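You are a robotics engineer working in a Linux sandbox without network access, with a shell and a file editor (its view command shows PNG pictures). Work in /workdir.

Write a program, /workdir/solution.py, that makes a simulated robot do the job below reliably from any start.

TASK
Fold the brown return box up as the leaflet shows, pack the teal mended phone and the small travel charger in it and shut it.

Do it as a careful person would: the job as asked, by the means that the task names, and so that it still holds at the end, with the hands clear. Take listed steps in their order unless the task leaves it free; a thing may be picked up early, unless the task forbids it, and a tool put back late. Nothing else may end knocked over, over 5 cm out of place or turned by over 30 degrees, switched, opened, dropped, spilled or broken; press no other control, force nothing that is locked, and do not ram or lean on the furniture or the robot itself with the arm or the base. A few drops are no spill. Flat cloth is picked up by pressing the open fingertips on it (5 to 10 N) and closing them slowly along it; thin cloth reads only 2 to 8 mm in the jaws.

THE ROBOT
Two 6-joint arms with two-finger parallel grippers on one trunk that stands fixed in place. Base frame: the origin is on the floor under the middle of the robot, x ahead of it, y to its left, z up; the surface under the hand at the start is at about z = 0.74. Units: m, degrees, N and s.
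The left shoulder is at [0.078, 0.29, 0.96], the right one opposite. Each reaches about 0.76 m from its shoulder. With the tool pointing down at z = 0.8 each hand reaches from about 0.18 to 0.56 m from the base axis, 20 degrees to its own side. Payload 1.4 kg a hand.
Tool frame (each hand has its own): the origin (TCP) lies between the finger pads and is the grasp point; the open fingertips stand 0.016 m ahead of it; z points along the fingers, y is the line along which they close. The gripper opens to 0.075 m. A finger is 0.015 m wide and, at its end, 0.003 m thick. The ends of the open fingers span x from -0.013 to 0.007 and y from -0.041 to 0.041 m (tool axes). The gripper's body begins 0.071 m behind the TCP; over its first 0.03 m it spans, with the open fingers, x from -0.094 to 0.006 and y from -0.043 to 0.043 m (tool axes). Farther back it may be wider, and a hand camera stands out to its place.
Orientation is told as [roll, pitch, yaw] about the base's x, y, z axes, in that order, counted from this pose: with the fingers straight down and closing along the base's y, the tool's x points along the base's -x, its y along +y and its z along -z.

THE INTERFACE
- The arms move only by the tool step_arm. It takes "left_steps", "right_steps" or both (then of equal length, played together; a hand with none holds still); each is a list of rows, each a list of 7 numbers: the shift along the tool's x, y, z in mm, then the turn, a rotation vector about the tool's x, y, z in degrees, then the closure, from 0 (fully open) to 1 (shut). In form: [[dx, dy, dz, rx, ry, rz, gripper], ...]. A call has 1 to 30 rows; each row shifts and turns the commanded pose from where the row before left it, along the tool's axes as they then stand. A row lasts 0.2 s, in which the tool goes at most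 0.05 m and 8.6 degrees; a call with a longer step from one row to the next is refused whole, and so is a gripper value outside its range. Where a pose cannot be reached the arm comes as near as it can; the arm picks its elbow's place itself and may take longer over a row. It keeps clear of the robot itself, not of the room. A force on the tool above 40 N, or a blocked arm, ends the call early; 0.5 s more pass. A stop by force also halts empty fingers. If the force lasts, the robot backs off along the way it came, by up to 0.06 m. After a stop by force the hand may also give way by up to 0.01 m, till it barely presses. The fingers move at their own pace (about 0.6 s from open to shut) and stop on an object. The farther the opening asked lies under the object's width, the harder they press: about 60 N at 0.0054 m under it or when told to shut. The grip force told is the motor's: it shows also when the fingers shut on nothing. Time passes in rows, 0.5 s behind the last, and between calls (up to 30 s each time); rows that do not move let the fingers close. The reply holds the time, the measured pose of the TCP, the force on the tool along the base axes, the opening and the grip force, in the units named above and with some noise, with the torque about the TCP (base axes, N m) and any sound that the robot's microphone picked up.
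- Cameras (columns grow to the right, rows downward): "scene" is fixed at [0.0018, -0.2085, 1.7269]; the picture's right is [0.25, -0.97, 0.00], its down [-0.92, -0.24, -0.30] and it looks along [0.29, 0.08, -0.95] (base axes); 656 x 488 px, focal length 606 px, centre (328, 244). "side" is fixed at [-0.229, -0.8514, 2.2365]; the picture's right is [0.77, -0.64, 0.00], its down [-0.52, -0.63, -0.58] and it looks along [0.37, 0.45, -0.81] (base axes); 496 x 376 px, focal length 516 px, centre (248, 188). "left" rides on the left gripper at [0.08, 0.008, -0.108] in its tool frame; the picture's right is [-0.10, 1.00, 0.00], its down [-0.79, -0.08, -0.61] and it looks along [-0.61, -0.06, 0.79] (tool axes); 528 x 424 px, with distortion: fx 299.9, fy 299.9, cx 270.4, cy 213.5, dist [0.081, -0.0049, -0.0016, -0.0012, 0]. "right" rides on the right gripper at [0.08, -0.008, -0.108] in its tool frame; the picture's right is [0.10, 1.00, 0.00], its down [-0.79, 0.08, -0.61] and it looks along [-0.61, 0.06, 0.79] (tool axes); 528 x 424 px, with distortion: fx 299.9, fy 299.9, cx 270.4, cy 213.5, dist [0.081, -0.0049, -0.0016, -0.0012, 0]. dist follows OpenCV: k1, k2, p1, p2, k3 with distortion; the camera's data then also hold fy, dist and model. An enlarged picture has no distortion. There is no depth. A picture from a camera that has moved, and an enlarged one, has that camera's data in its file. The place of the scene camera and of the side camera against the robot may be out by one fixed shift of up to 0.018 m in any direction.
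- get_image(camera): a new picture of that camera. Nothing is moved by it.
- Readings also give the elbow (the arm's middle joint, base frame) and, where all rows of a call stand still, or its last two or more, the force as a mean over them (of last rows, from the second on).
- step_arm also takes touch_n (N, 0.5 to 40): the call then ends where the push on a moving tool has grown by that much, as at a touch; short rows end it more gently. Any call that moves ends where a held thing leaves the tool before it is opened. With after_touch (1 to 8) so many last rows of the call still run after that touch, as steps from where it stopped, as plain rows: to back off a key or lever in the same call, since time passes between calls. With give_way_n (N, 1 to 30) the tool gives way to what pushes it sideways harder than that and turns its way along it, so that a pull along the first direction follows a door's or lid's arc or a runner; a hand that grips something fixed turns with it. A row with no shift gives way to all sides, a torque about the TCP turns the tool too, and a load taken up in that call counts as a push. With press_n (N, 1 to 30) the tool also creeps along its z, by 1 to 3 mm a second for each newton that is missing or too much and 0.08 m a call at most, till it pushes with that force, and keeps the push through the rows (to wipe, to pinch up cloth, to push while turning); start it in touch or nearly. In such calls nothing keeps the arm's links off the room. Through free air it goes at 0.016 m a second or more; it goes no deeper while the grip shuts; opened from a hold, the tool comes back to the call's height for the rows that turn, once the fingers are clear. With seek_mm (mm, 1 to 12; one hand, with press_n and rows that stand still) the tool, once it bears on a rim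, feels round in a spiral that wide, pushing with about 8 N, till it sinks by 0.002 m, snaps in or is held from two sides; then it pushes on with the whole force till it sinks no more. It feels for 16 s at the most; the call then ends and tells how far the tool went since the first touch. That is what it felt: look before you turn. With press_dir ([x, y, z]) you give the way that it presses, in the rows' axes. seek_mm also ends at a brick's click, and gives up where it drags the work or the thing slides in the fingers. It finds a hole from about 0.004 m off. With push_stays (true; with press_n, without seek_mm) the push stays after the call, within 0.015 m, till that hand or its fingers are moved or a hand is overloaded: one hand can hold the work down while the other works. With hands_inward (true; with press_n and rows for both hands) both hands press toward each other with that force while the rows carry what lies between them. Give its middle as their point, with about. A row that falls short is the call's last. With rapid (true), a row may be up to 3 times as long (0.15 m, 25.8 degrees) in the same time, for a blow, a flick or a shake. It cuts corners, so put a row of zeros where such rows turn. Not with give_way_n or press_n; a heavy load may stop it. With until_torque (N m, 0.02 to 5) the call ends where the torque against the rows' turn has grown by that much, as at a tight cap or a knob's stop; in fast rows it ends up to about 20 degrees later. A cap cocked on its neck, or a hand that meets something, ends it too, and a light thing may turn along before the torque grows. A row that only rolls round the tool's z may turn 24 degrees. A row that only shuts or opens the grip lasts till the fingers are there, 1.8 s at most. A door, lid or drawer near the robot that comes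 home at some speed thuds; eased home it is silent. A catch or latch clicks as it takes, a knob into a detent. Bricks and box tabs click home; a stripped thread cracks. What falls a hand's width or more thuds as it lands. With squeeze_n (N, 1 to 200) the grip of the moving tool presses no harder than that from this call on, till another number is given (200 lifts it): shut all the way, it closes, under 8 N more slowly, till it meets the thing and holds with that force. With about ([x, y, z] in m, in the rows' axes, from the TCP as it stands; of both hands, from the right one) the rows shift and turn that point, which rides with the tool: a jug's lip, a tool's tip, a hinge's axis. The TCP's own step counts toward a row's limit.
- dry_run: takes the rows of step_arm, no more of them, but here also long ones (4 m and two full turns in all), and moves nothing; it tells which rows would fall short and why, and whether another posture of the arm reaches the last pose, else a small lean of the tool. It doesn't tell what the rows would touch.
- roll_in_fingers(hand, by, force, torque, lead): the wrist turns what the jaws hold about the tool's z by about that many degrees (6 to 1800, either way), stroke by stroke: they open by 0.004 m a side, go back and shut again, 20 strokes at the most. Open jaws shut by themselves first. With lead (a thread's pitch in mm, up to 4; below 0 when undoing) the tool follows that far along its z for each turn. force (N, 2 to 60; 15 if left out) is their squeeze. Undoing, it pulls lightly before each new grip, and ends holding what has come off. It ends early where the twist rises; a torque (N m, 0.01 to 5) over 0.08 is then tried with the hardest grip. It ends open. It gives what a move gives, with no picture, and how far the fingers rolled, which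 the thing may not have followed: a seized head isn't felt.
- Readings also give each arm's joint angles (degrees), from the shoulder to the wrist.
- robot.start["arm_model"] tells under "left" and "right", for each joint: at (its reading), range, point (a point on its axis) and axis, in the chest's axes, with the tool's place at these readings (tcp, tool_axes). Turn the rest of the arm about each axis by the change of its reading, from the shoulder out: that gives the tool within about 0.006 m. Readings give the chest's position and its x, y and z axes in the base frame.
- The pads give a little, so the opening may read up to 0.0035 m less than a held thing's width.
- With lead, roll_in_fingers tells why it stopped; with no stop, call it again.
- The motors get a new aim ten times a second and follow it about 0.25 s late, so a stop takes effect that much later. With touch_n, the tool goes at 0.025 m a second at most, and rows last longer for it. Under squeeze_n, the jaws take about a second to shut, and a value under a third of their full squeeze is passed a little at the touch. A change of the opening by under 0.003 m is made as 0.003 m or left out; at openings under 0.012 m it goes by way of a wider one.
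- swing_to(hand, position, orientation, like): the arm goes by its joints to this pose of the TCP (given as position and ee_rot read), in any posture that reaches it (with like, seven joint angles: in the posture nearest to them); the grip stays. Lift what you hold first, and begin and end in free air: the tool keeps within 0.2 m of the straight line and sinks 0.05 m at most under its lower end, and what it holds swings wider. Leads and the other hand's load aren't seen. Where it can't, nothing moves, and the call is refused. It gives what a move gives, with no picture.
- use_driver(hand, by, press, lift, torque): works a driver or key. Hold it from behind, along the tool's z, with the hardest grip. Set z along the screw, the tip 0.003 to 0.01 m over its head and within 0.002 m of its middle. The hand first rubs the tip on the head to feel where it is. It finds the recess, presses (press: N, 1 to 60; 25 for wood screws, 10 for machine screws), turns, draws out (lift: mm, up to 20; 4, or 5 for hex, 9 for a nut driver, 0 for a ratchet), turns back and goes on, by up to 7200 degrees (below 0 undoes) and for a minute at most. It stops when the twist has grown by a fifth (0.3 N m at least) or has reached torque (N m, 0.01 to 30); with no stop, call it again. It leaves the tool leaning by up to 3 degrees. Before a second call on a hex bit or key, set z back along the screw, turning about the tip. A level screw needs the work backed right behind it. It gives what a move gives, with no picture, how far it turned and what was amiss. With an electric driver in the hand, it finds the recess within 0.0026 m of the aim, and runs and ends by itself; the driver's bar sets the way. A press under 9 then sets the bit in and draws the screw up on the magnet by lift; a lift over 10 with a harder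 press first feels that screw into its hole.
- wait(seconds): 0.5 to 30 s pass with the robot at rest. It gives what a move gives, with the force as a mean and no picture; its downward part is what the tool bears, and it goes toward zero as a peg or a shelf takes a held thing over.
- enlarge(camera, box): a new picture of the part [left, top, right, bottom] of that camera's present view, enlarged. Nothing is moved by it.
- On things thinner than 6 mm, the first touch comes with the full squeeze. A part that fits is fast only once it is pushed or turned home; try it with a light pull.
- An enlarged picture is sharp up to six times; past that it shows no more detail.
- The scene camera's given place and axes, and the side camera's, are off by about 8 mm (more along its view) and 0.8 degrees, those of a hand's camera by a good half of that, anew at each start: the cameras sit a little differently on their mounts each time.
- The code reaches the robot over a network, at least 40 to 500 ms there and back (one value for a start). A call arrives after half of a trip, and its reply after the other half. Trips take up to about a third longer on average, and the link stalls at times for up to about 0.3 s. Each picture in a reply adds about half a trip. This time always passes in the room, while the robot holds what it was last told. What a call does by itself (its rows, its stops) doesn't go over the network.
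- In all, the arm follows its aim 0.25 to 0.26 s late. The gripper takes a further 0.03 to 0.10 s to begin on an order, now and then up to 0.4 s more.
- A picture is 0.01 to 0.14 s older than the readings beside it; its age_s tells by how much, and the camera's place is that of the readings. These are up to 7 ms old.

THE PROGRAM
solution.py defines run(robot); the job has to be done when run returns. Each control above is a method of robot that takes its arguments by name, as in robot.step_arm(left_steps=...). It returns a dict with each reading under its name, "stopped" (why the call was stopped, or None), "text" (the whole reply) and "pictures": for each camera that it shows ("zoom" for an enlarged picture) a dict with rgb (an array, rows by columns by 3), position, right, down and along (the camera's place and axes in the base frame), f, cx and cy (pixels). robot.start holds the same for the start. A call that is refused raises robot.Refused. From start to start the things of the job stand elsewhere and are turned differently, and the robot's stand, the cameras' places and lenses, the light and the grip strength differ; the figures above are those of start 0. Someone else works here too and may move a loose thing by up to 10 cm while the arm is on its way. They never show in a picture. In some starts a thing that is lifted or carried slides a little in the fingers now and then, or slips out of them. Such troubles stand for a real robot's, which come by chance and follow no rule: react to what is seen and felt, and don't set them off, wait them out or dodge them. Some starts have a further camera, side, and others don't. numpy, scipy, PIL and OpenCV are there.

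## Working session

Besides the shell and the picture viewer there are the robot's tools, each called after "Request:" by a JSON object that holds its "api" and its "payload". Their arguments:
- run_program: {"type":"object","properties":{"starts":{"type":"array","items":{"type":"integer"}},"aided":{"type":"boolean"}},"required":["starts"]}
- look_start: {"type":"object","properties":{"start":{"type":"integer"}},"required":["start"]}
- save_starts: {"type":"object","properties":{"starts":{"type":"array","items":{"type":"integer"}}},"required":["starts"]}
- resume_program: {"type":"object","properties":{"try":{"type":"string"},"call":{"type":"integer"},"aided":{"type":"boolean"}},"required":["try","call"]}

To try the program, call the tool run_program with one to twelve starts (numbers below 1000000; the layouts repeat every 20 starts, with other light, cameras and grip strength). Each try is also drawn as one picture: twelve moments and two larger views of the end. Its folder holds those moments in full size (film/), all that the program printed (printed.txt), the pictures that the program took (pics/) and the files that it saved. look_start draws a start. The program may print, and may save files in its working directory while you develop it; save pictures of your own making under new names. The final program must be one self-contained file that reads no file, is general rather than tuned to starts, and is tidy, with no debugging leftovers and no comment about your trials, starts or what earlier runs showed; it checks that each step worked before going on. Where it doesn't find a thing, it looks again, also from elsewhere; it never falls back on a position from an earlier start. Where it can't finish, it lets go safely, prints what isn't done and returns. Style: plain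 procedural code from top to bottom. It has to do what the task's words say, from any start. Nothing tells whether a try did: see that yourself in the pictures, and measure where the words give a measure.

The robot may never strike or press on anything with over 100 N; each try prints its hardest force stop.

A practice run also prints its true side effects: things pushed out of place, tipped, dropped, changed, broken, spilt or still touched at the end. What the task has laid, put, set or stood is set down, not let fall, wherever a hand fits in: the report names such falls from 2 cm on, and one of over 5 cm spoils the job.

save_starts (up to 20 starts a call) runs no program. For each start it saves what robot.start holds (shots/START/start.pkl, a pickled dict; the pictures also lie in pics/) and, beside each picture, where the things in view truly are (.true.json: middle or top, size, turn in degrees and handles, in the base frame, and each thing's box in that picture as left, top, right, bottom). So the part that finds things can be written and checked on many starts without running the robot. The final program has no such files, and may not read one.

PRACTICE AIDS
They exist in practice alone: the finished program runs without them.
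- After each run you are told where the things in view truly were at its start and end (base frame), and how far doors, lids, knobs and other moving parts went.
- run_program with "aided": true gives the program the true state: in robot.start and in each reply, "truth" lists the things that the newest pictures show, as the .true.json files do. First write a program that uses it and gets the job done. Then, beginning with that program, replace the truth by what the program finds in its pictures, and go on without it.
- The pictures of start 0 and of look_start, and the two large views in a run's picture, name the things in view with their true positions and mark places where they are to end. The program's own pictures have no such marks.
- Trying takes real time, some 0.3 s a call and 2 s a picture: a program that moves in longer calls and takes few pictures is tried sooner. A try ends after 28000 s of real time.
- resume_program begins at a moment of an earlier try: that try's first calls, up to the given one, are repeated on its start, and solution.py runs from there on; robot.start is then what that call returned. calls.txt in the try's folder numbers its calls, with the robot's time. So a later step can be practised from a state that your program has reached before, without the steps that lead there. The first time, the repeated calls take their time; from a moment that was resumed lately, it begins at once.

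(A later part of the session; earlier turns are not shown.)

```bash
cd /workdir; cat src/b_see.py src/c_box.py
```

```text
# ---------------------------------------------------------------- the blank (mm; u to its right, v toward the lid)

HALF_OUTLINE = [
    (27.5, -145.3), (30.5, -148.3), (60.5, -148.3), (63, -145.3), (75.8, -145.3), (78.7, -107.7), (79, -102),
    (83.3, -102), (83.3, -68), (82, -62), (82.5, -59), (84.8, -59), (84.8, -109.3), (109.3, -109.3), (119, -89.5),
    (119, -59), (121, -59), (121, 59), (119, 59), (119, 85), (109, 105), (85, 105), (85, 59), (82, 59), (82, 102),
    (78.3, 102), (78.3, 107.3), (83.5, 108.2), (88.3, 111.3), (96.3, 119.5), (102.5, 129), (108.4, 141),
    (108.4, 195.5), (78.3, 208), (78.3, 215), (72.3, 215.5), (60.5, 245.3)]
OUTLINE = np.array(HALF_OUTLINE + [(-u, v) for u, v in HALF_OUTLINE[::-1]]) / 1000


def edge_samples(polygon, step, shortest):
    """Points along a polygon's longer edges, with the outward normals."""
    turn = np.sign(cv2.contourArea(polygon.astype(np.float32), True))
    points, normals = [], []
    for a, b in zip(polygon, np.roll(polygon, -1, 0)):
        length = norm(b - a)
        if length >= shortest:
            n = max(1, int((length - 0.003) / step))
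            for t in (np.arange(n) + 0.5) / n:
                points.append(a + (b - a) * (0.0015 + t * (length - 0.003)) / length)
                normals.append(turn * np.array([b[1] - a[1], a[0] - b[0]]) / length)
    return np.array(points), np.array(normals)


def lying(x, y, yaw):
    return frame(rz(yaw), (x, y, BOARD_Z + CARD / 2))


# ---------------------------------------------------------------- cameras

def camera_frame(picture):
    u, _, v = np.linalg.svd(np.stack([picture["right"], picture["down"], picture["along"]], 1))
    return frame(u @ v, picture["position"])


def pixels(picture, X):
    """Where points given in the camera's own axes fall in the picture."""
    depth = np.maximum(X[..., 2], 1e-3)
    x, y = X[..., 0] / depth, X[..., 1] / depth
    if picture.get("dist") is not None:
        k1, k2, p1, p2, k3 = picture["dist"]
        r2 = np.minimum(x * x + y * y, 4)
        k = 1 + r2 * (k1 + r2 * (k2 + r2 * k3))
        x, y = x * k + 2 * p1 * x * y + p2 * (r2 + 2 * x * x), y * k + p1 * (r2 + 2 * y * y) + 2 * p2 * x * y
    return np.stack([picture["cx"] + picture["f"] * x, picture["cy"] + picture.get("fy", picture["f"]) * y], -1)


def project(picture, X):
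    return pixels(picture, carry(inv(picture["pose"]), X))


def hand_camera(hand, q, side, fix=None):
    fix = S[hand]["fix"] if fix is None else fix
    return true_tip(hand, q, side, fix) @ S[hand]["mount"] @ nudge(fix[12:18])


def look(camera):
    picture = dict(S["robot"].get_image(camera=camera)["pictures"][camera])
    if camera in HANDS:
        picture.update(hand=camera, q=S[camera]["q"], side=play_side(camera), width=S[camera]["width"])
        picture["pose"] = hand_camera(camera, picture["q"], picture["side"])
    else:
        picture["pose"] = camera_frame(picture) @ nudge(S.get("scene_fix", np.zeros(6)))
    picture["hidden"] = robot_mask(picture)
    return picture


def look_closely(points):
    """An enlarged part of the scene camera's view that holds these points."""
    view = S["scene"]
    spots = project(view, points)
    middle, half = (spots.max(0) + spots.min(0)) / 2, (spots.max(0) - spots.min(0)) / 2 + 8
    size = np.array(view["rgb"].shape[1::-1])
    half = size * np.clip((half / size).max(), 1 / 12, 0.5)
    middle = np.clip(middle, half, size - half)
    box = [int(v) for v in (*(middle - half), *(middle + half))]
    picture = dict(S["robot"].enlarge(camera="scene", box=box)["pictures"]["zoom"])
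    picture["pose"] = camera_frame(picture) @ nudge(S.get("scene_fix", np.zeros(6)))
    picture["hidden"] = robot_mask(picture)
    return picture


def corners(xs, ys, zs):
    return np.array([(x, y, z) for x in xs for y in ys for z in zs]) / 1000


def hand_shapes(width):
    """Convex pieces of a gripper, in the axes of its fingertips."""
    shapes = []
    for s in (-1, 1):
        half = width * 500
        cuts = [corners((back, 7), (s * half, s * (half + thick)), (-depth,))
                for depth, back, thick in ((0, -6, 2.5), (29, -32, 8), (52, -55, 18), (77, -98, 28), (90, -98, 28))]
        shapes += [np.vstack(pair) for pair in zip(cuts, cuts[1:])]
    return shapes + [corners((-98, 10), (-48 - width * 100, 48 + width * 100), (-82, -112))]


def arm_shapes(hand):
    """Convex pieces of a whole arm as it stands, in the base frame."""
    T = tip(hand)
    shapes = [carry(T, s) for s in hand_shapes(S[hand]["width"])]
    shapes += [carry(T, corners((-80, -8), (-36, 36), (-110, -165))), carry(T, corners((-20, 80), (-2, 18), (-117, -133))),
               carry(T, corners((72, 112), (-20, 24), (-106, -146)))]
    joints = links(hand, S[hand]["q"])[:4]
    ball = np.vstack([corners((-577, 577), (-577, 577), (-577, 577)), np.eye(3), -np.eye(3)])
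    for a, b, radius in zip(joints, joints[1:], (0.06, 0.055, 0.065)):
        shapes.append(np.vstack([a + ball * radius, b + ball * radius]))
    return shapes


def robot_mask(picture):
    """The part of a picture that the robot may cover."""
    mask = np.zeros(picture["rgb"].shape[:2], np.uint8)
    for hand in HANDS:
        shapes = arm_shapes(hand)
        for shape in shapes[:9] if picture.get("hand") == hand else shapes:
            X = carry(inv(picture["pose"]), shape)
            if (X[:, 2] > 0.01).sum() > 2:
                spots = np.clip(pixels(picture, X[X[:, 2] > 0.01]), -5000, 5000)
                cv2.fillConvexPoly(mask, cv2.convexHull(spots.astype(np.int32)), 1)
    grow = 9 if S.get("calibrated") else 31
    return cv2.dilate(mask, np.ones((grow, grow), np.uint8)) > 0


def sample(image, spots):
    spots = spots.astype(np.float32)
    return cv2.remap(image, spots[..., 0], spots[..., 1], cv2.INTER_LINEAR, borderValue=(np.nan,) * 3)


def brownness(picture):
    rgb = cv2.GaussianBlur(picture["rgb"].astype(np.float32), (0, 0), 0.7)
    return rgb[..., 0] - rgb[..., 2]


def steepest_fall(image, spots, normals, reach):
    """How far along each normal the image falls most steeply, and by how much."""
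    steps = np.arange(-reach - 1, reach + 1.01, 0.5)
    profile = sample(image, spots[:, None] + steps[None, :, None] * normals[:, None])
    fall = profile[:, :-4] - profile[:, 4:]
    seen = np.isfinite(fall[:, fall.shape[1] // 2])
    fall = np.nan_to_num(fall)
    i, k = np.arange(len(fall)), np.clip(fall.argmax(1), 1, fall.shape[1] - 2)
    a, b, c = fall[i, k - 1], fall[i, k], fall[i, k + 1]
    return steps[2:-2][k] + 0.5 * np.clip(0.5 * (a - c) / np.minimum(a - 2 * b + c, -1e-6), -1, 1), b * seen


def from_above(picture, image, xs, ys, z):
    """The image as a map of the plane at height z: rows along x, columns along y."""
    x, y = np.meshgrid(xs, ys, indexing="ij")
    X = carry(inv(picture["pose"]), np.stack([x, y, np.full_like(x, z)], -1))
    spots = pixels(picture, X)
    spots[X[..., 2] < 0.02] = -9
    return sample(image, spots)


def warmth(picture):
    rgb = cv2.GaussianBlur(picture["rgb"].astype(np.float32), (0, 0), 0.8)
    return (rgb[..., 0] - rgb[..., 2]) / (rgb[..., 0] + rgb[..., 2] + 10)


def search_blank(picture):
    """The best match of the blank's outline on the table, and how clearly it stands out."""
    cell, half = 0.005, 56
    xs, ys = np.arange(-0.1, 1.0, cell), np.arange(-0.5, 0.75, cell)
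    image = warmth(picture)
    image[picture["hidden"]] = np.nan
    view = from_above(picture, image, xs, ys, BOARD_Z + CARD)
    known = np.isfinite(view).astype(np.float32)
    view = np.nan_to_num(view)
    best = (-1, None)
    for yaw in np.arange(0, 360, 5) * DEG:
        inside = np.zeros((2 * half + 1,) * 2, np.uint8)
        cv2.fillPoly(inside, [np.int32(((OUTLINE @ rz(yaw)[:2, :2].T)[:, ::-1] / cell + half) * 16)], 1, shift=4)
        around = cv2.dilate(inside, np.ones((9, 9), np.uint8)) - inside
        rim = inside - cv2.erode(inside, np.ones((9, 9), np.uint8))
        means = []
        for part in (rim, around):
            part = (part / part.sum()).astype(np.float32)
            share = cv2.matchTemplate(known, part, cv2.TM_CCORR)
            means.append(cv2.matchTemplate(view, part, cv2.TM_CCORR) / np.maximum(share, 0.01))
        score = (means[0] - means[1]) * np.sqrt(np.clip(share, 0, 1)) * (share > 0.4)
        i, j = np.unravel_index(score.argmax(), score.shape)
        if score[i, j] > best[0]:
            best = (score[i, j], lying(xs[i + half], ys[j + half], yaw))
    return best


def fit_blank(picture, guess, reaches=(30, 20, 10, 5, 3, 3)):
    """The flat blank's pose in the camera's axes, by its outline, with the weight that it deserves."""
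    points, normals = edge_samples(OUTLINE, 0.003, 0.008)
    keep = (np.abs(np.abs(points[:, 0]) - 0.0835) > 0.0035) | (np.abs(points[:, 1]) > 0.11)
    points, normals = points[keep], np.c_[normals[keep], np.zeros(keep.sum())]
    image = brownness(picture)
    image[picture["hidden"]] = np.nan
    first = pose = inv(picture["pose"]) @ guess
    for reach in reaches:
        facing = ((inv(pose)[:2, 3] - points) * normals[:, :2]).sum(1) > 0
        X = np.c_[points, np.where(facing, -CARD / 2, CARD / 2)]
        spots = pixels(picture, carry(pose, X))
        along = pixels(picture, carry(pose, X + np.cross(UP, normals) * 0.001)) - spots
        across = along[:, ::-1] * (1, -1) / np.maximum(np.linalg.norm(along, axis=1), 1e-9)[:, None]
        across *= np.sign((across * (pixels(picture, carry(pose, X + normals * 0.001)) - spots)).sum(1))[:, None]
        offset, fall = steepest_fall(image, spots, across, reach)
        good = (fall > 8) & (carry(pose, X)[:, 2] > 0.02)
        if good.sum() < 40:
            return None
        X, across, found = X[good], across[good], (spots + offset[:, None] * across)[good]
        for _ in range(4):
            misses = [((pixels(picture, carry(pose @ nudge(x), X)) - found) * across).sum(1)
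                      for x in np.vstack([np.zeros(6), np.eye(6) * 1e-5])]
            miss, J = misses[0], (np.array(misses[1:]) - misses[0]).T / 1e-5
            weight = 1 / (1 + (miss / max(0.5, reach / 6)) ** 2) ** (2 if reach < 8 else 1)
            H = J.T @ (J * weight[:, None])
            prior = np.diag([1e3, 1e3, 1e3, 1e3, 1e3, 1e2]) * reach ** 2
            moved = inv(first) @ pose
            pull = prior @ np.r_[moved[:3, 3], rotvec(moved[:3, :3])]
            pose = pose @ nudge(-np.linalg.solve(H + prior, J.T @ (weight * miss) + pull))
    close = np.abs(miss) < 1
    if close.sum() < 50 or close.mean() < 0.7:
        return None
    return pose, np.linalg.inv(H + np.eye(6))


def find_edge(picture):
    """The board's left edge, as a frame on it whose y points off the board; None where it doesn't show."""
    image = np.log(cv2.GaussianBlur(picture["rgb"].astype(np.float32).sum(2), (0, 0), 0.7) + 10)
    image[picture["hidden"]] = np.nan
    xs, ys = np.arange(0.15, 0.9, 0.004), np.arange(-0.1, 0.6, 0.001)
    view = from_above(picture, image, xs, ys, BOARD_Z)
    blank = np.zeros(view.shape, np.uint8)
    spots = carry(S["box"], np.c_[OUTLINE, 0 * OUTLINE[:, 0]])
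    cv2.fillPoly(blank, [np.int32((spots[:, 1::-1] - (ys[0], xs[0])) / (0.001, 0.004))], 1)
    view[cv2.dilate(blank, np.ones((9, 33), np.uint8)) > 0] = np.nan
    rise = np.nan_to_num(np.roll(view, -3, 1) - np.roll(view, 3, 1))
    board = np.nanmedian(view[38:90, :int((S["box"][1, 3] - ys[0]) * 1000)])
    step = np.nan_to_num(np.roll(view, -20, 1) - np.roll(view, 20, 1))
    dark = np.maximum(np.roll(view, 20, 1), np.roll(view, 40, 1)) < board + 0.25
    rise = np.clip(rise, 0, None) * ((step > 0.2) & dark)
    rows, best = np.arange(len(xs)), (0, None)
    for slope in np.arange(-0.3, 0.3, 0.004):
        columns = np.arange(170, 530)[:, None] + np.int32(np.round(slope * (xs - 0.4) * 1000))
        score = np.minimum(rise[rows, np.clip(columns, 8, len(ys) - 9)], 0.4).sum(1)
        if score.max() > best[0]:
            best = (score.max(), np.clip(columns[score.argmax()], 8, len(ys) - 9))
    if best[0] < 5:
        return None
    near = rise[rows[:, None], best[1][:, None] + np.arange(-7, 8)] ** 2
    strength = near.max(1)
    good = strength > 0.4 * np.percentile(strength[strength > 0.02], 70)
    found = ys[best[1]] + near @ np.arange(-7, 8) / np.maximum(near.sum(1), 1e-9) / 1000
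    dx, dy, x, y = cv2.fitLine(np.float32(np.c_[xs, found][good] * 1000), cv2.DIST_WELSCH, 1.0, 0.01, 0.001).ravel()
    return frame(rz(np.arctan(dy / dx)), (0.4, (y + (400 - x) * dy / dx) / 1000, BOARD_Z))


def find_apexes(picture):
    """The corners of the two open fingertips, where they show against something bright."""
    image = cv2.GaussianBlur(picture["rgb"][..., 0].astype(np.float32), (0, 0), 0.7)
    found = []
    for s in (-1, 1):
        T = inv(S[picture["hand"]]["mount"])
        guess = pixels(picture, carry(T, np.array([APEX * (1, s, 1), APEX * (1, s, 1) + (0, s * 0.0044, -0.024)])))
        x, y = guess[0].astype(int)
        patch = image[y - 50:y + 60, x - 45:x + 45]
        low, high = np.percentile(patch, [4, 60])
        dark = (patch < (low + high) / 2).astype(np.uint8)
        count, labels = cv2.connectedComponents(cv2.morphologyEx(dark, cv2.MORPH_OPEN, np.ones((4, 4), np.uint8)))
        finger = labels == np.bincount(labels[-1], minlength=count + 1)[1:].argmax() + 1
        rows, columns = np.nonzero(finger)
        if high < 2 * low or not len(rows) or not 10 < rows.min() < 90 or finger[rows.min() + 6].sum() > 22:
            return None
        top = np.array([columns[rows <= rows.min() + 1].mean() + x - 45, rows.min() + y - 50.0])
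        down = unit(guess[1] - guess[0])
        out = s * np.array([down[1], -down[0]])
        edge = top + np.arange(7, 26)[:, None] * down
        offset, fall = steepest_fall(-image, edge, np.tile(out, (len(edge), 1)), 6)
        slope, side = np.polyfit(np.arange(7, 26), offset, 1)
        end, fall_end = steepest_fall(-image, top + (side - np.arange(2, 4.1))[:, None] * out, np.tile(-down, (3, 1)), 4)
        if min(fall.min(), fall_end.min()) < 0.2 * (high - low) or abs(slope) > 0.15:
            return None
        found.append(top + side * out - end.mean() * down)
    return np.array(found)


# ---------------------------------------------------------------- calibration

APEX = np.array([0.005, 0.0406, -0.0003])      # outer corner of an open fingertip on the camera's side
# Per arm: joint zeros, shift and tilt of its foot, shift and turn of its camera on the mount.
FIX_GUESS = np.r_[np.zeros(10), -1.0 * DEG, np.zeros(7)]
FIX_SPREAD = np.r_[np.array([1, 1, 1, 3, 3, 3]) * DEG, [0.005] * 3, np.array([0.2, 0.3, 0.05]) * DEG,
                   [0.006] * 3, [0.4 * DEG] * 3]
SCENE_SPREAD = np.r_[[0.012] * 3, [0.8 * DEG] * 3]
VIEW_NOISE = np.diag(np.r_[[0.0005] * 3, [0.1 * DEG] * 3] ** 2)


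def use_view(picture, reaches=(30, 20, 10, 5, 3, 3)):
    """Add a picture of the flat blank to what the calibration goes by."""
    fit = fit_blank(picture, S["box"], reaches)
    if fit is None:
        return False
    hand = picture.get("hand")
    view = dict(seen=fit[0], weight=np.linalg.cholesky(np.linalg.inv(fit[1] + VIEW_NOISE)).T, spell=len(S["spells"]) - 1)
    if hand:
        S[hand]["views"].append(dict(view, q=picture["q"], side=picture["side"]))
        apexes = find_apexes(picture) if picture["width"] > 0.074 else None
        if apexes is not None:
            S[hand]["apexes"].append(apexes)
            S[hand]["lens"] = {k: picture[k] for k in ("f", "fy", "cx", "cy", "dist") if k in picture}
    else:
        S["scene_views"].append(dict(view, pose=camera_frame(picture)))
    return True


def calibrate():
    """Find the errors of both arms and of the cameras, and the blank's places, that explain all views best."""
    def unpack(x):
        fixes = {hand: FIX_GUESS + FIX_SPREAD * x[18 * i:18 * i + 18] for i, hand in enumerate(HANDS)}
        return fixes, SCENE_SPREAD * x[36:42], [lying(*p) for p in x[42:].reshape(-1, 3) * 0.01]

    def misfit(view, camera, box):
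        D = inv(view["seen"]) @ inv(camera) @ box
        return view["weight"] @ np.r_[D[:3, 3], cv2.Rodrigues(D[:3, :3])[0].ravel()]

    def misfits(x):
        fixes, scene, boxes = unpack(x)
        out = [misfit(v, v["pose"] @ nudge(scene), boxes[v["spell"]]) for v in S["scene_views"]]
        for hand in HANDS:
            out += [misfit(v, hand_camera(hand, v["q"], v["side"], fixes[hand]), boxes[v["spell"]]) for v in S[hand]["views"]]
            if S[hand]["apexes"]:
                X = carry(inv(S[hand]["mount"] @ nudge(fixes[hand][12:])), [APEX * (1, -1, 1), APEX])
                out.append((pixels(S[hand]["lens"], X) - np.median(S[hand]["apexes"], 0)).ravel() / 0.4)
        return np.concatenate(out + [x[:42]])

    start = np.r_[S["errors"], np.ravel([(*T[:2, 3], yaw_of(T)) for T in S["spells"]]) * 100]
    result = least_squares(misfits, start, loss="soft_l1", f_scale=2.0, xtol=1e-5, ftol=1e-4, max_nfev=25)
    fixes, S["scene_fix"], S["spells"] = unpack(result.x)
    S["errors"], S["box"] = result.x[:42], S["spells"][-1]
    S["scene"]["pose"] = camera_frame(S["scene"]) @ nudge(S["scene_fix"])
    for hand in HANDS:
        S[hand]["fix"] = fixes[hand]
    return result.fun


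def viewpoint(hand, target, R, distance):
    """The fingertips' pose from which the hand camera has the target just ahead of the fingers."""
    return frame(R, target - R @ (S[hand]["mount"][:3, 3] + distance * unit([-0.38, 0, 0.92])))


def park(hand):
    return frame(tool(-UP, [-1, 0, 0]), (0.22, 0.46 if hand == "left" else -0.46, 0.96))


# ---------------------------------------------------------------- the folding box

# Each panel's parent, the middle of its crease (mm) and the way in which it lies from there.
CREASES = {"front": ("base", (0, -61.6), (0, -1)), "top": ("front", (0, -100.7), (0, -1)), "inner": ("top", (0, -107.7), (0, -1)),
           "back": ("base", (0, 61.6), (0, 1)), "lid": ("back", (0, 100.5), (0, 1)), "flap": ("lid", (0, 213.6), (0, 1))}
SIDES = {"left": -1, "right": 1}
for side, s in SIDES.items():
    CREASES[side + " side"] = ("base", (s * 81.5, 0), (s, 0))
    CREASES[side + " front ear"] = (side + " side", (s * 101.9, -58.1), (0, -1))
    CREASES[side + " back ear"] = (side + " side", (s * 101.9, 58.1), (0, 1))
    CREASES[side + " wing"] = ("lid", (s * 77, 160), (s, 0))


def flat_crease(name):
    _, middle, way = CREASES[name]
    return frame(rz(np.arctan2(way[1], way[0])), (middle[0] / 1000, middle[1] / 1000, 0))


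def placed(name, box=None, angles=None):
    """The move that takes a panel from the flat blank's axes to where it is in the room."""
    box, angles = S["box"] if box is None else box, S["angles"] if angles is None else angles
    if name == "base":
        return box
    return crease(name, box, angles) @ frame(ry(-angles[name] * DEG)) @ inv(flat_crease(name))


def crease(name, box=None, angles=None):
    """A crease's frame: x where its panel would lie unfolded, y along it, z toward the inside of the box."""
    return placed(CREASES[name][0], box, angles) @ flat_crease(name)


def spot(u, v, z=0.0):
    return carry(S["box"], np.array([u, v, z]) / 1000)


def heading(v):
    return np.arctan2(v[1], v[0]) / DEG
```

```bash
cd /workdir; cat src/d_move.py src/f_fold.py
```

```text
# ---------------------------------------------------------------- ways of touching

def finger_corners(depth):
    """Corners of the shut fingers, from their end back to this depth (m)."""
    return np.vstack([corners((-6 - 0.9 * d, 6), (-2.3 - 0.18 * d, 2.3 + 0.18 * d), (-d,)) for d in (0, depth * 1000)])


def touching(R, point, way, depth=0.0):
    """The pose in which the shut fingers, coming along this way, just reach the plane through the point."""
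    return frame(R, point - way * ((finger_corners(depth) @ R.T @ way).max() - 0.0007))


def drawn_back(T, distance):
    return T @ frame(p=(0, 0, -distance))


def least_slack(hand, poses):
    return min(slack(hand, T) for T in poses)


def is_clear(hand, poses):
    """Whether the arm can take these poses without meeting the robot's body or the other arm."""
    keys = [poses[i] for i in np.unique(np.linspace(0, len(poses) - 1, 14).astype(int))]
    way = list(np.linspace(S[hand]["aim"], joints_for(hand, above(keys[0], 0.16)), 7)) + [joints_for(hand, T) for T in keys]
    rows = [rows_between(hand, a, b, 1, S[hand]["grip"])[0] for a, b in zip(way, way[1:])]
    return max(short_rows(S["robot"].dry_run(**{hand + "_steps": rows})["text"]), default=0) <= 6


def best_of(hand, plans, enough=6):
    """The first of these lists of poses that keeps the joints well off their ends, else the one that comes nearest."""
    rated = sorted(((min(least_slack(hand, poses), enough), poses) for poses in plans), key=lambda pair: -pair[0])
    for margin, poses in rated:
        if margin > -1 and is_clear(hand, poses):
            return poses
        print("   not clear", hand, round(margin))
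    raise GiveUp(f"the {hand} hand cannot reach its work")


def travel(hand, *stations, grip=None):
    """Go through free air; the wrist turns joint by joint, so that it stays within its range."""
    poses, last = [], tip(hand)
    for T in stations:
        a, b = joints_for(hand, last), joints_for(hand, T)
        n = int(max(np.abs(b - a).max() / (7 * DEG), norm(T[:3, 3] - last[:3, 3]) / 0.035)) + 1
        for t in np.arange(1, n + 1) / n:
            P = true_tip(hand, a + t * (b - a))
            poses.append(shifted(P, UP * max(0, last[2, 3] + t * (T[2, 3] - last[2, 3]) - P[2, 3])))
        last = T
    follow(hand, poses, grip=grip)


def above(T, height):
    return shifted(T, UP * max(0, BOARD_Z + height - T[2, 3]))


def come_to(hand, T, grip, height=0.09, within=0.0015):
    """Rise, cross over and come down on T."""
    go(hand, above(tip(hand), height))
    travel(hand, above(T, height), grip=grip)
    go(hand, T, pace=0.02, within=within)


def withdraw(hand, grip=None):
    go(hand, above(tip(hand), 0.16))
    travel(hand, park(hand), grip=grip)
    if S[hand]["astray"]:
        swing(hand, park(hand))


def pin(hand, point, leans, force=18):
    """Hold the card down at this point with the shut fingers."""
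    poses = best_of(hand, ([shifted(touching(R, point, -UP), UP * z) for z in (0.008, 0, 0.07)] for R in leans))
    come_to(hand, poses[0], 1.0, 0.07, 0.002)
    forces = np.r_[0, 0, 0, np.linspace(2, force, 6)]
    way = [between(poses[0], poses[1], min(1, (i + 1) / 3)) for i in range(len(forces))]
    follow(hand, way, [[(-UP * f, None)] for f in forces], rest=2)


def unpin(hand):
    T = tip(hand)
    ease_off(hand, [shifted(T, UP * z) for z in (0.001, 0.001, 0.002, 0.003)])
    go(hand, shifted(T, UP * 0.02), pace=0.01)


def arc(H, R, angles, radii, along=0.0, depth=0.0):
    """Poses of the shut fingers against a panel's outer face as it turns about the crease H, and the face's normals."""
    poses, normals = [], []
    for angle, radius in zip(angles, np.broadcast_to(radii, len(angles))):
        P = H @ frame(ry(-angle * DEG))
        poses.append(touching(R, carry(P, (radius, along, -CARD / 2)), P[:3, 2], depth))
        normals.append(P[:3, 2])
    return poses, normals


def leans_of(hand, way, tilts):
    """Tool axes that lean toward this heading with the fingers closing that way, or turned a little from it."""
    return [leaning(way + off, tilt, way + off + (90 if hand == "left" else -90))
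            for tilt in tilts for off in (0, -15, 15, -28)]


# ---------------------------------------------------------------- the steps of the leaflet

def slide_path(start, end, about):
    """Box poses from one to the other, turning about a point of the box."""
    turn = wrap(yaw_of(end) - yaw_of(start))
    a, b = carry(start, about), carry(end, about)
    n = int(max(abs(turn) / (4 * DEG), norm(b - a) / 0.008)) + 1
    return [frame(rz(yaw_of(start) + t * turn), a + t * (b - a)) @ frame(p=-np.asarray(about)) for t in np.linspace(0, 1, n + 1)]


def side_at_edge():
    return "left" if S["box"][1, 0] < 0 else "right"


def first_station():
    """Where the flat blank lies along the board's left edge with one side jutting over it."""
    lid_away = (S["edge"][:3, 0] @ S["box"][:3, 1]) > 0
    return station(-90, 0.37, 0.094) if lid_away else station(90, 0.4, 0.094)


def drag_by_slot(goal):
    """Put one fingertip into a slot and draw the flat blank along by it."""
    width, play = 0.05, 8.5 * DEG
    inward = -np.sign(goal[:3, 0] @ S["edge"][:3, 1])
    before = goal @ frame(p=(-inward * 0.03, 0, 0))
    way = slide_path(S["box"], before, (0, 0.04, 0))
    share = np.r_[np.linspace(0, 1, len(way)), np.ones(6)]
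    way += [between(before, goal, t) for t in np.linspace(0, 1, 7)[1:]]

    def plan(slot, camera, roll):
        R = tool((0, np.sin(roll), -np.cos(roll)), (camera, 0, 0))
        hold = frame(R, np.sign(roll) * np.array([0, np.cos(roll), np.sin(roll)]) * (width / 2 + 0.0012))
        seek = [(-0.049, 0.006)] + [(-0.049, z) for z in (0.003, 0.0005, -0.001)] + [(v, -0.002) for v in np.arange(-0.0505, -0.061, -0.0015)]
        seek += [(-0.058, -0.0035), (-0.0556, -0.004)]
        return [S["box"] @ frame(p=(slot, v, z)) @ hold for v, z in seek] + [
            B @ frame(rz(-inward * play * t), (slot + inward * 0.0123 * t, -0.0556, -0.004)) @ hold for B, t in zip(way, share)]

    poses = best_of("left", (plan(inward * s * 0.045, camera, roll * DEG) for roll in (8, -8, 15, -15, 22, -22) for s in (1, -1) for camera in (1, -1)))
    come_to("left", poses[0], closure(width), within=0.001)
    follow("left", poses[1:], rest=2)
    go("left", above(tip("left"), 0.03), pace=0.008)
    withdraw("left")


def fold_up(hand, name, R, along=0.0):
    """From under its edge, turn a side up and well past upright, since it springs back."""
    angles = np.r_[np.arange(10, 147, 4), 146]
    H = crease(name)
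    poses, normals = arc(H, R, angles, 0.0305, along)
    pushes = [[(n * 5 - H[:3, 0] * np.interp(a, (20, 50), (1.5, 0)), None)] for a, n in zip(angles, normals)]
    track(hand, poses, pushes)
    peek(name + " peak", hand)
    ease_off(hand, poses[-5:15:-1])
    go(hand, drawn_back(tip(hand), 0.05), pace=0.008)
    peek("done", hand)


def raise_first_side():
    name = side_at_edge() + " side"
    H = crease(name)
    out = heading(H[:3, 0])
    pin("right", carry(H, (-0.07, 0, CARD / 2)), leans_of("right", out + 180, (40, 48, 55)))
    R = leaning(out, 50, out + 90)
    table = [touching(R, carry(H, (r, 0, -CARD / 2 - 0.006)), -UP) for r in (0.054, 0.048, 0.042, 0.037, 0.033, 0.031)]
    come_to("left", shifted(table[0], UP * 0.004), 1.0)
    follow("left", [shifted(table[0], UP * 0.001)] + table, [[(-UP * 0.5 - H[:3, 0] * f, None)] for f in (0, 0, 0.5, 1, 1, 2, 2)], rest=1)
    peek("under", "left")
    fold_up("left", name, R)
    unpin("right")
    for hand in HANDS:
        withdraw(hand)


def wall_holds():
    """Ways to hold the walls that stand by their faces, in the box's axes."""
    for side, s in SIDES.items():
        name = side + " side"
        if S["angles"][name] > 45:
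            point = carry(placed(name, np.eye(4)), (s * 0.1035, -0.005, 0))
            for lean in {max(S["angles"][name], 72), max(S["angles"][name], 84)}:
                down = -(flat_crease(name) @ frame(ry(-lean * DEG)))[:3, 0]
                for camera, aside in ((1, 0), (-1, 0), (-1, 18), (1, 18))[:3 if S["angles"]["back"] > 20 else 4]:
                    yield frame(rx(-camera * aside * DEG) @ tool(down, (0, camera, 0)), point)
    if S["angles"]["inner"] > 75:
        for way in (0, 180):
            for aside in (0, 15, 30):
                yield frame(leaning(way, aside, way), (0, -0.0581, 0.02))


def slide_box(goal, width=0.032):
    """Take the box by a standing wall and slide it toward the goal, as far as one hold allows."""
    way = slide_path(S["box"], goal, (0, 0, 0))
    options = []
    for hand in HANDS:
        for hold in wall_holds():
            poses = [drawn_back(way[0] @ hold, 0.035)] + [B @ hold for B in way]
            slacks = np.minimum.accumulate([slack(hand, T) for T in poses])
            count = (slacks > 5).sum()
            if count > 2:
                options.append((count, min(slacks[count - 1], 25), hand, poses[:count]))
    for _, _, hand, poses in sorted(options, key=lambda o: o[:2], reverse=True):
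        if is_clear(hand, poses):
            break
    else:
        raise GiveUp("no hand can take hold of the box")
    print("slide", hand, len(poses), len(way) + 1, inbox_(poses[1][:3, 3]))
    come_to(hand, poses[0], closure(width), 0.15)
    go(hand, poses[1], pace=0.012, within=0.0015)
    set_grip(hand, 1.0, rows=5, squeeze_n=25)
    follow(hand, [shifted(T, UP * 0.007) for T in poses[1:]] + line(shifted(poses[-1], UP * 0.007), poses[-1], 0.003), rest=2)
    print("off", (tip(hand) - poses[-1])[:3, 3] * 1000)
    set_grip(hand, closure(width - 0.005), rows=3, squeeze_n=200)
    go(hand, drawn_back(tip(hand), 0.04), pace=0.012)
    withdraw(hand)


def bring_box(goal, within=0.008, turn=4):
    for _ in range(5):
        off = inv(goal) @ S["box"]
        if norm(off[:2, 3]) < within and abs(yaw_of(off)) < turn * DEG:
            return
        slide_box(goal)
        observe("slid")


def station(yaw, x, inside):
    """A pose of the box by the board's left edge: its turn from the edge, its x, and how far in its middle lies."""
    return shifted(S["edge"] @ frame(rz(yaw * DEG), (x - 0.4, -inside, 0)), UP * CARD / 2)


def tip_up(point, R):
    """Press what juts over the board's edge down to the table, so that the blank's other end rises."""
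    T = touching(R, point, -UP)
    come_to("left", shifted(T, UP * 0.005), 1.0)
    follow("left", [shifted(T, -UP * z) for z in (-0.002, 0, 0.002, 0.004, 0.006, 0.007)], [[(-UP * f, None)] for f in (0, 0, 1, 2, 3, 4)], rest=2)


def slip_under(name, R, radius):
    """With the panel's edge held up, bring the right hand's fingertips under it and set them on the board."""
    H = crease(name)
    way = [touching(R, carry(H, (r, 0, -CARD / 2 + z)), -UP) for r, z in ((radius + 0.03, 0.004), (radius, 0.003), (radius, -0.001))]
    come_to("right", way[0], 1.0)
    go("right", way[1], pace=0.006)
    follow("right", [way[2]] * 2, [[(-UP * f, None)] for f in (2, 4)], rest=1)


def raise_second_side():
    first = side_at_edge() + " side"
    name = "left side" if first == "right side" else "right side"
    H = crease(name)
    out = heading(H[:3, 0])
    tip_up(carry(crease(first), (-0.009, 0, CARD / 2)), leaning(out + 180, 5, out - 90))
    peek("tipped", "left")
    R = leaning(out, 50, out - 90)
    slip_under(name, R, 0.031)
    peek("under", "right")
    unpin("left")
    pin("left", carry(H, (-0.075, 0, CARD / 2)), leans_of("left", out + 180, (25, 35)))
    peek("pinned", "left", "right")
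    fold_up("right", name, R)
    unpin("left")
    for hand in HANDS:
        withdraw(hand)


def fold_ear(side, end):
    """Sweep an ear round into the box, well past its place."""
    name = f"{side} {end} ear"
    angles = np.r_[np.arange(min(S['angles'][name], 40) - 16, 167, 6), 167, 167, 167]
    out, back = crease(side + " side")[:3, 0], S["box"][:3, 1]

    def plan(lean, turn):
        R = rot(np.cross(UP, out) * lean * DEG) @ leaning(heading(back), 20, heading(back) + turn)
        poses, normals = [], []
        for angle in angles:
            H = crease(name, angles={**S["angles"], side + " side": np.interp(angle, (0, 40), (S["angles"][side + " side"], max(82, S["angles"][side + " side"])))})
            sense = np.sign(H[2, 1])
            pose, normal = arc(H, R, [angle], 0.032, sense * 0.001, 0.015)
            poses, normals = poses + pose, normals + normal
        S["normals"] = normals
        return poses

    poses = best_of("left", (plan(lean, turn) for lean in (10, 0, -8) for turn in (0, 20)))
    come_to("left", poses[0], 1.0, 0.075)
    pushes = [[(n * np.interp(a, (-5, 15), (0, 1.5)), None)] for a, n in zip(angles, S["normals"])]
    track("left", poses, pushes, most=3)
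    peek(name + " peak", "left")
    ease_off("left", poses[-4:-22:-1])
    go("left", above(tip("left"), 0.06), pace=0.01)


def fold_ears():
    out = heading(-S["box"][:3, 1])
    for end, v in (("back", -30), ("front", -125)):
        pin("right", spot(0, v, 1.4), leans_of("right", out, (48, 55)), 20)
        for side in SIDES:
            fold_ear(side, end)
            peek("done", "left")
        unpin("right")
    for hand in HANDS:
        withdraw(hand)


def far_side():
    return "right side" if S["box"][0, 0] > 0 else "left side"


def side_hold(name, angle, lean=35, along=0.027):
    """The left hand's pose when it holds a side at this angle, leaning toward the lid."""
    P = crease(name) @ frame(ry(-angle * DEG))
    back = S["box"][:3, 1]
    fingers = -P[:3, 0] * np.cos(lean * DEG) - back * np.sin(lean * DEG)
    return frame(tool(fingers, back), P[:3, 3] + P[:3, 0] * 0.019 + back * along)


def hold_upright(name, leans):
    """Take a side between the left hand's fingers and hold it upright."""
    angles = np.linspace(max(S["angles"][name], 74), 91, 5)
    poses = best_of("left", ([drawn_back(side_hold(name, angles[0], lean), 0.04)] + [side_hold(name, a, lean) for a in angles] for lean in leans))
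    come_to("left", poses[0], closure(0.03))
    go("left", poses[1], pace=0.012, within=0.0015)
    set_grip("left", 1.0, rows=5, squeeze_n=40)
    follow("left", poses[2:], rest=2)
    settle("left")
    S["held"] = poses[-1]


def let_go():
    """Take the load off the left hand, open it and draw it back."""
    ease_off("left", [tip("left")] * 3)
    set_grip("left", closure(0.026))
    go("left", drawn_back(tip("left"), 0.045), pace=0.012)


def on_inner_wall(front, top, inner, radius):
    """A point (v, z in mm) of the inner wall at these crease angles, and the normal of the wall's inner face."""
    angles = np.cumsum([front, top, inner]) * DEG
    point = np.array([-61.6, 0]) + np.array([39.1, 7, radius]) @ np.c_[-np.cos(angles), np.sin(angles)]
    return point, np.array([np.sin(angles[2]), np.cos(angles[2])])


def at_front(point, lean, offset=0.0, along=-30):
    """The right hand's pose, leaning outward, with the spot between its fingertips offset (mm) from this point."""
    out = heading(-S["box"][:3, 1])
    R = rot(np.cross(UP, toward(out)) * lean * DEG) @ leaning(out - 90, S["aside"], out - 90)
    across = S["box"][:3, :3] @ (0, np.cos(lean * DEG), np.sin(lean * DEG))
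    return frame(R, spot(along * np.sign(S["box"][0, 0]), *point) + across * offset / 1000)


def in_section(vector):
    return S["box"][:3, :3] @ (0, *vector)


def lift_by_side(pitch):
    """With the left hand on a side, tilt the box so that its front (pitch below 0) or its lid comes off the board."""
    pivot = frame(S["box"][:3, :3], spot(0, -150 * np.sign(pitch)))
    go("left", pivot @ frame(rx(pitch * DEG)) @ inv(pivot) @ S["held"], pace=0.005, within=0.002)


def bear_down(force=12):
    way = line(tip("left"), S["held"], 0.005)
    follow("left", way + way[-1:] * 4, [[(-UP * f, None)] for f in np.r_[np.zeros(len(way)), np.arange(1, 5) * force / 4]], rest=1)


def astride(keys, counts):
    """The right hand's way with its inner fingertip on the inner wall and the other outside the front wall. Each key holds
    the three crease angles, the tip's radius (mm), the hand's lean and opening (mm), and its push inward and upward."""
    rows = np.vstack([keys[:1]] + [np.linspace(a, b, n + 1)[1:] for a, b, n in zip(keys, keys[1:], counts)])
    poses = []
    for *state, radius, lean, width, _, _ in rows:
        point, normal = on_inner_wall(*state, radius)
        poses.append(at_front(point - normal * 2.2, lean, -width / 2 - 1))
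    return poses, [[(in_section(row[6:]), None)] for row in rows], [closure(row[5] / 1000) for row in rows]


def raise_front():
    """Push the front wall up against the held side's edge, and bend its top in over the ears."""
    S["aside"] = 15
    while S["aside"] < 30 and slack("right", at_front((-53, 20), 0)) < 18:
        S["aside"] += 7.5
    lift_by_side(-5)
    low = 2 + 5 * np.sin(S["aside"] * DEG)
    come_to("right", at_front((-170, low + 2), 52), 1.0)
    go("right", at_front((-130, low), 52), pace=0.006)
    peek("under", "right")
    bear_down()
    poses, pushes, grips = astride([(8, 0, 0, 22, 52, 0, 1, 2), (48, 0, 0, 19, 50, 0, 2.5, 2), (80, 3, 3, 18, 42, 44, 3, 0.5),
                                    (91, 10, 8, 17, 36, 44, 5, -1), (91, 58, 10, 18, 14, 44, 3, -8)], (9, 8, 3, 9))
    track("right", poses, pushes, grips=grips, most=4)
    ckpt("level")


def close_front():
    poses, pushes, grips = astride([(91, 58, 10, 18, 14, 44, 3, -8), (91, 88, 14, 21, 10, 44, 1, -11)], (6,))
    track("right", poses[1:], pushes[1:], grips=grips[1:], most=4)
    ease_off("left", [tip("left")] * 2)
    go("left", shifted(tip("left"), -unit(S["box"][:3, 0] * np.sign(S["box"][0, 0])) * 0.012), pace=0.01)
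    go("left", drawn_back(tip("left"), 0.06))
    trace("right", poses[-1])
    ckpt("capped")
    poses, pushes, grips = astride([(91, 88, 14, 21, 10, 44, 1, -11), (90, 92, 45, 23, 3, 44, -1, -10)], (9,))
    track("right", poses[1:], pushes[1:], grips=grips[1:], most=4, behind=0.005)
    ckpt("sloped")
    poses, pushes, grips = astride([(90, 92, 45, 23, 3, 44, -1, -10), (90, 92, 48, 23, 2, 24, 0, -8)], (4,))
    follow("right", poses, pushes, grip=grips, rest=2)
    trace("right", poses[-1])
    T = at_front((-58.1, 16), 0)
    for g in (0.018, 0.014, 0.0):
        follow("right", [T] * 3, [[(-UP * 6, None)]] * 3, grip=closure(g), rest=2, squeeze_n=200)
        trace("right", T)
    ckpt("squeezed")


def push_side(name, along=0.044):
    """Push a side upright from outside with the left hand's shut fingers."""
    H = crease(name)
    back = heading(S["box"][:3, 1])
    sense = np.sign(H[:3, 1] @ S["box"][:3, 1])
    angles = np.r_[np.arange(50, 93, 6), 92, 92]
    poses = best_of("left", (arc(H, leaning(back, lean, camera), angles, 0.029, sense * along, 0.012)[0]
                             for lean in (44, 36) for camera in (back, back + 20, back + 45)))
    aside = S["box"][:3, 1] * 0.03
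    go("left", above(shifted(tip("left"), aside), 0.075))
    travel("left", above(shifted(poses[0], aside), 0.075), grip=1.0)
    go("left", above(poses[0], 0.05), poses[0], pace=0.02, within=0.003)
    follow("left", poses, [[(-H[:3, 0] * np.interp(a, (65, 80, 92), (0, 4, 3)), None)] for a in angles], rest=2)
```

```bash
cd /workdir; cat src/g_lid.py src/h_things.py
```

```text
def take_front(height=20):
    """Take the finished front wall between the right hand's fingers."""
    hold, = best_of("right", ([S["box"] @ frame(leaning(180, aside, 180), (along, -0.0581, height / 1000))]
                              for along in (0, 0.03, -0.03) for aside in (15, 25, 35, 0)), 12)
    come_to("right", hold, closure(0.026))
    set_grip("right", 1.0, rows=5, squeeze_n=30)
    return inv(S["box"]) @ hold


def release_front():
    ease_off("right", [tip("right")] * 2)
    set_grip("right", closure(0.022), squeeze_n=200)
    withdraw("right")


def raise_back(hold):
    """Tilt the tray so that the left hand gets under the lid's end, and swing the back wall upright with the lid on it."""
    pivot = S["box"] @ frame(p=(0, -0.063, 0))
    go("right", pivot @ frame(rx(6 * DEG)) @ inv(pivot) @ S["box"] @ hold, pace=0.004, within=0.002)
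    H = crease("back")
    out = heading(H[:3, 0])
    angles, radii = np.r_[np.arange(2, 105, 3), 104], np.r_[np.linspace(0.172, 0.14, 20), [0.14] * 16]
    start, *poses = best_of("left", ([touching(R, carry(H, (0.205, 0, 0.001)), -UP)] + arc(H, R, angles, radii)[0]
                                     for R in leans_of("left", out, (52, 45))))
    come_to("left", start, 1.0)
    go("left", poses[0], pace=0.008)
    follow("right", [S["box"] @ hold] * 3, [[(-UP * 4, None)]] * 3)
    follow("left", poses[1:], rest=2)
    peek("back up", "left", "right")
    follow("left", poses[:11:-1])
    go("left", drawn_back(tip("left"), 0.06))


def crease_flat(name, folder, along, radius, turns, peak=178):
    """Rock the box onto its lid, so that a wing or the flap comes down on one hand's fingertips, and fold that flat."""
    pinner, sense = ("right", 1) if folder == "left" else ("left", -1)
    H = crease(name, angles={**S["angles"], "back": 0, "lid": 0})
    along *= np.sign(H[:3, 1] @ S["box"][:3, 1])
    angles = np.r_[np.linspace(10, peak, 28), peak, peak]
    out = heading(H[:3, 0])

    def plan(R):
        under = touching(R, carry(H, (radius - 0.001, along, -CARD / 2)), -UP)
        return [shifted(drawn_back(under, 0.03), H[:3, 0] * 0.01), under] + arc(H, R, angles, radius, along)[0]

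    start, under, *poses = best_of(folder, (plan(leaning(out + off, 50, out + off + sense * camera)) for off in turns for camera in (90, 65)))
    normals = arc(H, np.eye(3), angles, radius)[1]
    come_to(folder, start, 1.0, 0.14, 0.004)
    go(folder, under, pace=0.012, within=0.0015)

    def rocking(R):
        panels = [crease("back") @ frame(ry(-angle * DEG)) for angle in np.linspace(S["angles"]["back"] + 14, 0, 16)]
        return [touching(R, carry(P, (0.094, 0, CARD / 2)), -P[:3, 2]) for P in panels]

    rock = best_of(pinner, map(rocking, leans_of(pinner, out + 180, (30, 38))))
    come_to(pinner, rock[0], 1.0, 0.14)
    forces = np.r_[np.zeros(len(rock) - 3), np.linspace(1, 20, 8)]
    follow(pinner, rock + rock[-1:] * 5, [[(-UP * f, None)] for f in forces], rest=2)
    peek("rocked", folder, pinner)
    track(folder, poses, [[(n * 5, None)] for n in normals])
    peek(name + " peak", folder)
    ease_off(folder, poses[-5:10:-1])
    go(folder, drawn_back(tip(folder), 0.06), pace=0.01)
    unpin(pinner)
    follow(pinner, rock[-5::-1])
    for hand in (pinner, folder):
        withdraw(hand)


def rock_back():
    """The box may stay on its lid: ease the tray down onto the board with a hand astride its front wall."""
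    hand = "right" if abs(yaw_of(S["box"])) < 45 * DEG else "left"
    hinge = S["box"] @ frame(p=(0, 0.0616, 0))
    ridge = [carry(hinge @ frame(rx(-tilt * DEG)), (0, -0.12, 0.04)) - UP * 0.014 for tilt in np.linspace(S["angles"]["back"], 0, 14)]
    leans = [S["box"][:3, :3] @ leaning(way, aside, way) for aside in (15, 0, 30) for way in (180, 0)]
    poses = best_of(hand, ([frame(R, point) for point in ridge] for R in leans))
    come_to(hand, poses[0], closure(0.05), 0.16, 0.004)
    follow(hand, poses[1:], grip=[closure(w) for w in np.linspace(0.05, 0.03, 13)], rest=1)
    withdraw(hand)


def on_corner(back, lid, lean, width, depth):
    """The left hand's pose astride the lid's front corner, with its rear fingertip this far down the lid's outer face."""
    P = placed("lid", angles={"back": back, "lid": lid})
    rear = heading(S["box"][:3, 1])
    R = leaning(rear, lean, rear + 90) @ ry(-np.interp(lean, (-30, 50), (22, 10)) * DEG)
    return frame(R, carry(P, (0.01, 0.215 - depth, -CARD / 2 - 0.0005)) - R[:, 1] * np.sign(R[:, 1] @ S["box"][:3, 1]) * width / 2)


def lid_way(keys, counts):
    """Each key holds the back wall's and the lid's crease angles, the hand's lean, its opening and depth (mm), and its push."""
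    rows = np.vstack([keys[:1]] + [np.linspace(a, b, n + 1)[1:] for a, b, n in zip(keys, keys[1:], counts)])
    return ([on_corner(*row[:3], *row[3:5] / 1000) for row in rows], [[(in_section(row[5:]), None)] for row in rows],
            [closure(row[3] / 1000) for row in rows])


def lid_station():
    edge = S["edge"][1, 3]
    return lying(0.35, max(min(edge - 0.07, 0.11), edge - 0.215), -6 * DEG)


def shut_lid():
    """Swing the lid over with the left hand astride its corner; the front finger bends the flap in behind the front wall."""
    take_front(26)
    poses, pushes, grips = lid_way([(30, 3, 52, 50, 14, 0, 0), (42, 5, 52, 50, 14, 0, 0), (70, 8, 52, 46, 14, -1.3, 0.5),
                                    (86, 10, 50, 40, 18, -2, -1), (89, 17, 42, 35, 22, -1.5, -3)], (3, 7, 5, 4))
    come_to("left", drawn_back(poses[0], 0.03), closure(0.05), 0.16)
    track("left", poses, pushes, grips=grips, most=3)
    release_front()
    ckpt("upright")
    S["trace"] = "left"; S["watch"] = ["back wall", "lid"]
    poses, pushes, grips = lid_way([(89, 17, 42, 35, 22, -1.5, -3), (89, 40, 0, 35, 22, -1, -2.5), (89, 58, -19, 22, 22, 0, -2.5),
                                    (88, 80, -38, 22, 22, 0.5, -2.5), (88, 84, -25, 32, 22, 0, -3), (88, 87, -5, 32, 22, 0, -5),
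                                    (90, 90, 10, 32, 22, -1, -8), (90, 90, 10, 32, 22, -1, -14)], (9, 6, 6, 3, 3, 3, 3))
    track("left", poses[1:], pushes[1:], grips=grips[1:], most=3)
    S["trace"] = None
    T = tip("left")
    ease_off("left", [shifted(T, UP * z) for z in (0.001, 0.001, 0.002, 0.003)])
    go("left", shifted(T, UP * 0.03), pace=0.006)
    peek("let go", "left")
    withdraw("left")


# ---------------------------------------------------------------- the phone and the charger

SIZES = {"phone": np.array([0.112, 0.046, 0.017]), "charger": np.array([0.045, 0.032, 0.023])}     # the charger without its prongs
BERTHS = {"phone": 0.0225, "charger": -0.025}       # where each lies in the box, toward the lid from its middle
BITES = {"phone": 0.004, "charger": 0.012}           # how high above their undersides the fingertips take them


def blobs(name, picture):
    """Patches on the table that look like the thing, as (misfit, pose on the board)."""
    rgb = np.log(cv2.GaussianBlur(picture["rgb"].astype(np.float32), (0, 0), 0.7) + 6)
    image = rgb[..., 1] - rgb[..., 0] if name == "phone" else rgb.min(2)
    image[picture["hidden"]] = np.nan
    size = SIZES[name]
    xs, ys = np.arange(0.1, 0.8, 0.001), np.arange(-0.55, 0.5, 0.001)
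    view = from_above(picture, image, xs, ys, BOARD_Z + 0.7 * size[2])
    if not np.isfinite(view).any():
        return
    if name == "phone":
        levels, tidying = np.nanpercentile(view, 80) + np.array([0.035, 0.06, 0.1, 0.17, 0.3]), cv2.MORPH_CLOSE
    else:
        levels, tidying = np.arange(3.9, 5.5, 0.12), cv2.MORPH_OPEN
    for level in levels:
        mask = cv2.morphologyEx(np.uint8(view > level), tidying, np.ones((9, 9), np.uint8))
        for contour in cv2.findContours(mask, cv2.RETR_LIST, cv2.CHAIN_APPROX_SIMPLE)[0]:
            (column, row), sides, angle = cv2.minAreaRect(contour)
            off = np.abs(np.sort(sides)[::-1] - size[:2] * 1000 - 2)
            filled = cv2.contourArea(cv2.convexHull(contour) if name == "phone" else contour) / (sides[0] * sides[1] + 1)
            if off.max() < 16 and filled > 0.75 and cv2.contourArea(contour, True) < 0:
                yaw = (90 - angle if sides[0] > sides[1] else -angle) * DEG
                pose = frame(rz(yaw), (xs[0] + row / 1000, ys[0] + column / 1000, BOARD_Z))
                ring = sample(view, cv2.boxPoints(((column, row), (sides[0] + 18, sides[1] + 18), angle))[None])
                core = sample(view, cv2.boxPoints(((column, row), (sides[0] - 14, sides[1] - 14), angle))[None])
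                contrast = np.nanmin(core) - np.nanmax(ring) if name == "charger" and np.isfinite(ring).any() else 1
                yield off.sum() / 20 + 3 * (1 - filled) - min(contrast, 1), pose


def find_thing(name, picture):
    found = sorted(blobs(name, picture), key=lambda pair: pair[0])
    if name == "charger" and "phone" in S:
        found = [pair for pair in found if (np.abs(inv(S["phone"]) @ pair[1])[:2, 3] > SIZES["phone"][:2] / 2).any()]
    S["dbg"] = found
    if found and found[0][0] < 0.45:
        pose = found[0][1]
        return shifted(pose, UP * CARD * (np.abs(inv(S["box"]) @ pose)[:2, 3] < (0.08, 0.06)).all())


def locate(name):
    """Look for a thing with the scene camera, and from above with the right hand where that fails."""
    for x, y in ((0.42, -0.17), (0.38, 0.1)):
        pose = find_thing(name, look_closely(corners((-260, 260), (-240, 240), (0,)) + (x, y, BOARD_Z)))
        if pose is not None:
            return pose
    for x, y in ((0.32, -0.25), (0.48, -0.25), (0.46, -0.05), (0.32, 0.0)):
        travel("right", viewpoint("right", np.array([x, y, BOARD_Z]), leaning(180, 10, 180), 0.34), grip=0.0)
        pose = find_thing(name, look("right"))
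        if pose is not None:
            return pose
    raise GiveUp(f"the {name} is not to be seen")


def berth(name):
    return S["box"] @ frame(p=(0, BERTHS[name], CARD / 2))


def is_packed(name):
    off = inv(berth(name)) @ S[name]
    return (np.abs(off[:2, 3]) < (0.013, 0.007)).all() and abs(off[1, 0]) < np.sin(12 * DEG)


def carrying_plans(name):
    """Ways to take a thing across its width and set it in its berth: over it, on it, before the box, over the berth, in it."""
    for tilt in (0, 12, -10, 24, 33):
        for ends in ((0, 0), (180, 0), (0, 180), (180, 180)):
            hold = frame(leaning(0, tilt, 0), (0, 0, BITES[name] + 0.005 * abs(np.sin(tilt * DEG))))
            take, put = (T @ frame(rz(end * DEG)) @ hold for T, end in zip((S[name], berth(name)), ends))
            before = shifted(put, S["box"][:3, 1] * (-0.075 - SIZES[name][1] / 2 - BERTHS[name]))
            yield [shifted(take, UP * 0.075), take, shifted(before, UP * 0.028), shifted(put, UP * 0.047), put]


def take(name):
    """Close in on a thing, watching it through the hand camera, and grip it; returns the rest of the way."""
    width = SIZES[name][1]
    for height in (0.06, 0.03) * 3:
        plan = best_of("right", carrying_plans(name), 12)
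        over = shifted(plan[1], UP * height)
        if height > 0.05:
            come_to("right", over, 0.0, 0.1, 0.004)
        else:
            travel("right", over)
        last, picture = S[name], look("right")
        keep(f"{S['robot'].n}_{name}", picture)
        S[name] = find_thing(name, picture)
        if S[name] is None:
            raise GiveUp(f"the {name} is gone")
        print(name, height, (S[name] - last)[:3, 3] * 1000, S["dbg"][0][0])
        if height < 0.05 and norm((S[name] - last)[:2, 3]) < 0.01:
            break
    plan = best_of("right", carrying_plans(name), 12)
    travel("right", shifted(plan[1], UP * 0.025), grip=closure(width + 0.02))
    go("right", plan[1], pace=0.01, within=0.002)
    set_grip("right", 1.0, rows=6, squeeze_n=35)
    print("width", S["right"]["width"])
    if not 0.6 * width < S["right"]["width"] < width + 0.004:
        set_grip("right", 0.0, squeeze_n=200)
        raise GiveUp(f"the {name} is not in the fingers")
    return plan[2:]


def pack(name):
    S[name] = locate(name)
    before, over, put = take(name)
    go("right", shifted(tip("right"), UP * 0.03), pace=0.012)
    travel("right", before)
    go("right", frame(before[:3, :3], (*before[:2, 3], over[2, 3])), pace=0.012, within=0.0015)
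    peek("held", "right")
    go("right", over, pace=0.012, within=0.0015)
    go("right", shifted(put, UP * 0.005), pace=0.01, within=0.0015)
    follow("right", [shifted(put, UP * z) for z in (0.003, 0.001, 0, 0)], [[(-UP * f, None)] for f in (0, 1, 2, 2)], rest=2)
    peek("down", "right")
    set_grip("right", closure(S["right"]["width"] + 0.006), squeeze_n=200)
    go("right", drawn_back(tip("right"), 0.05), pace=0.01)
    withdraw("right")
```

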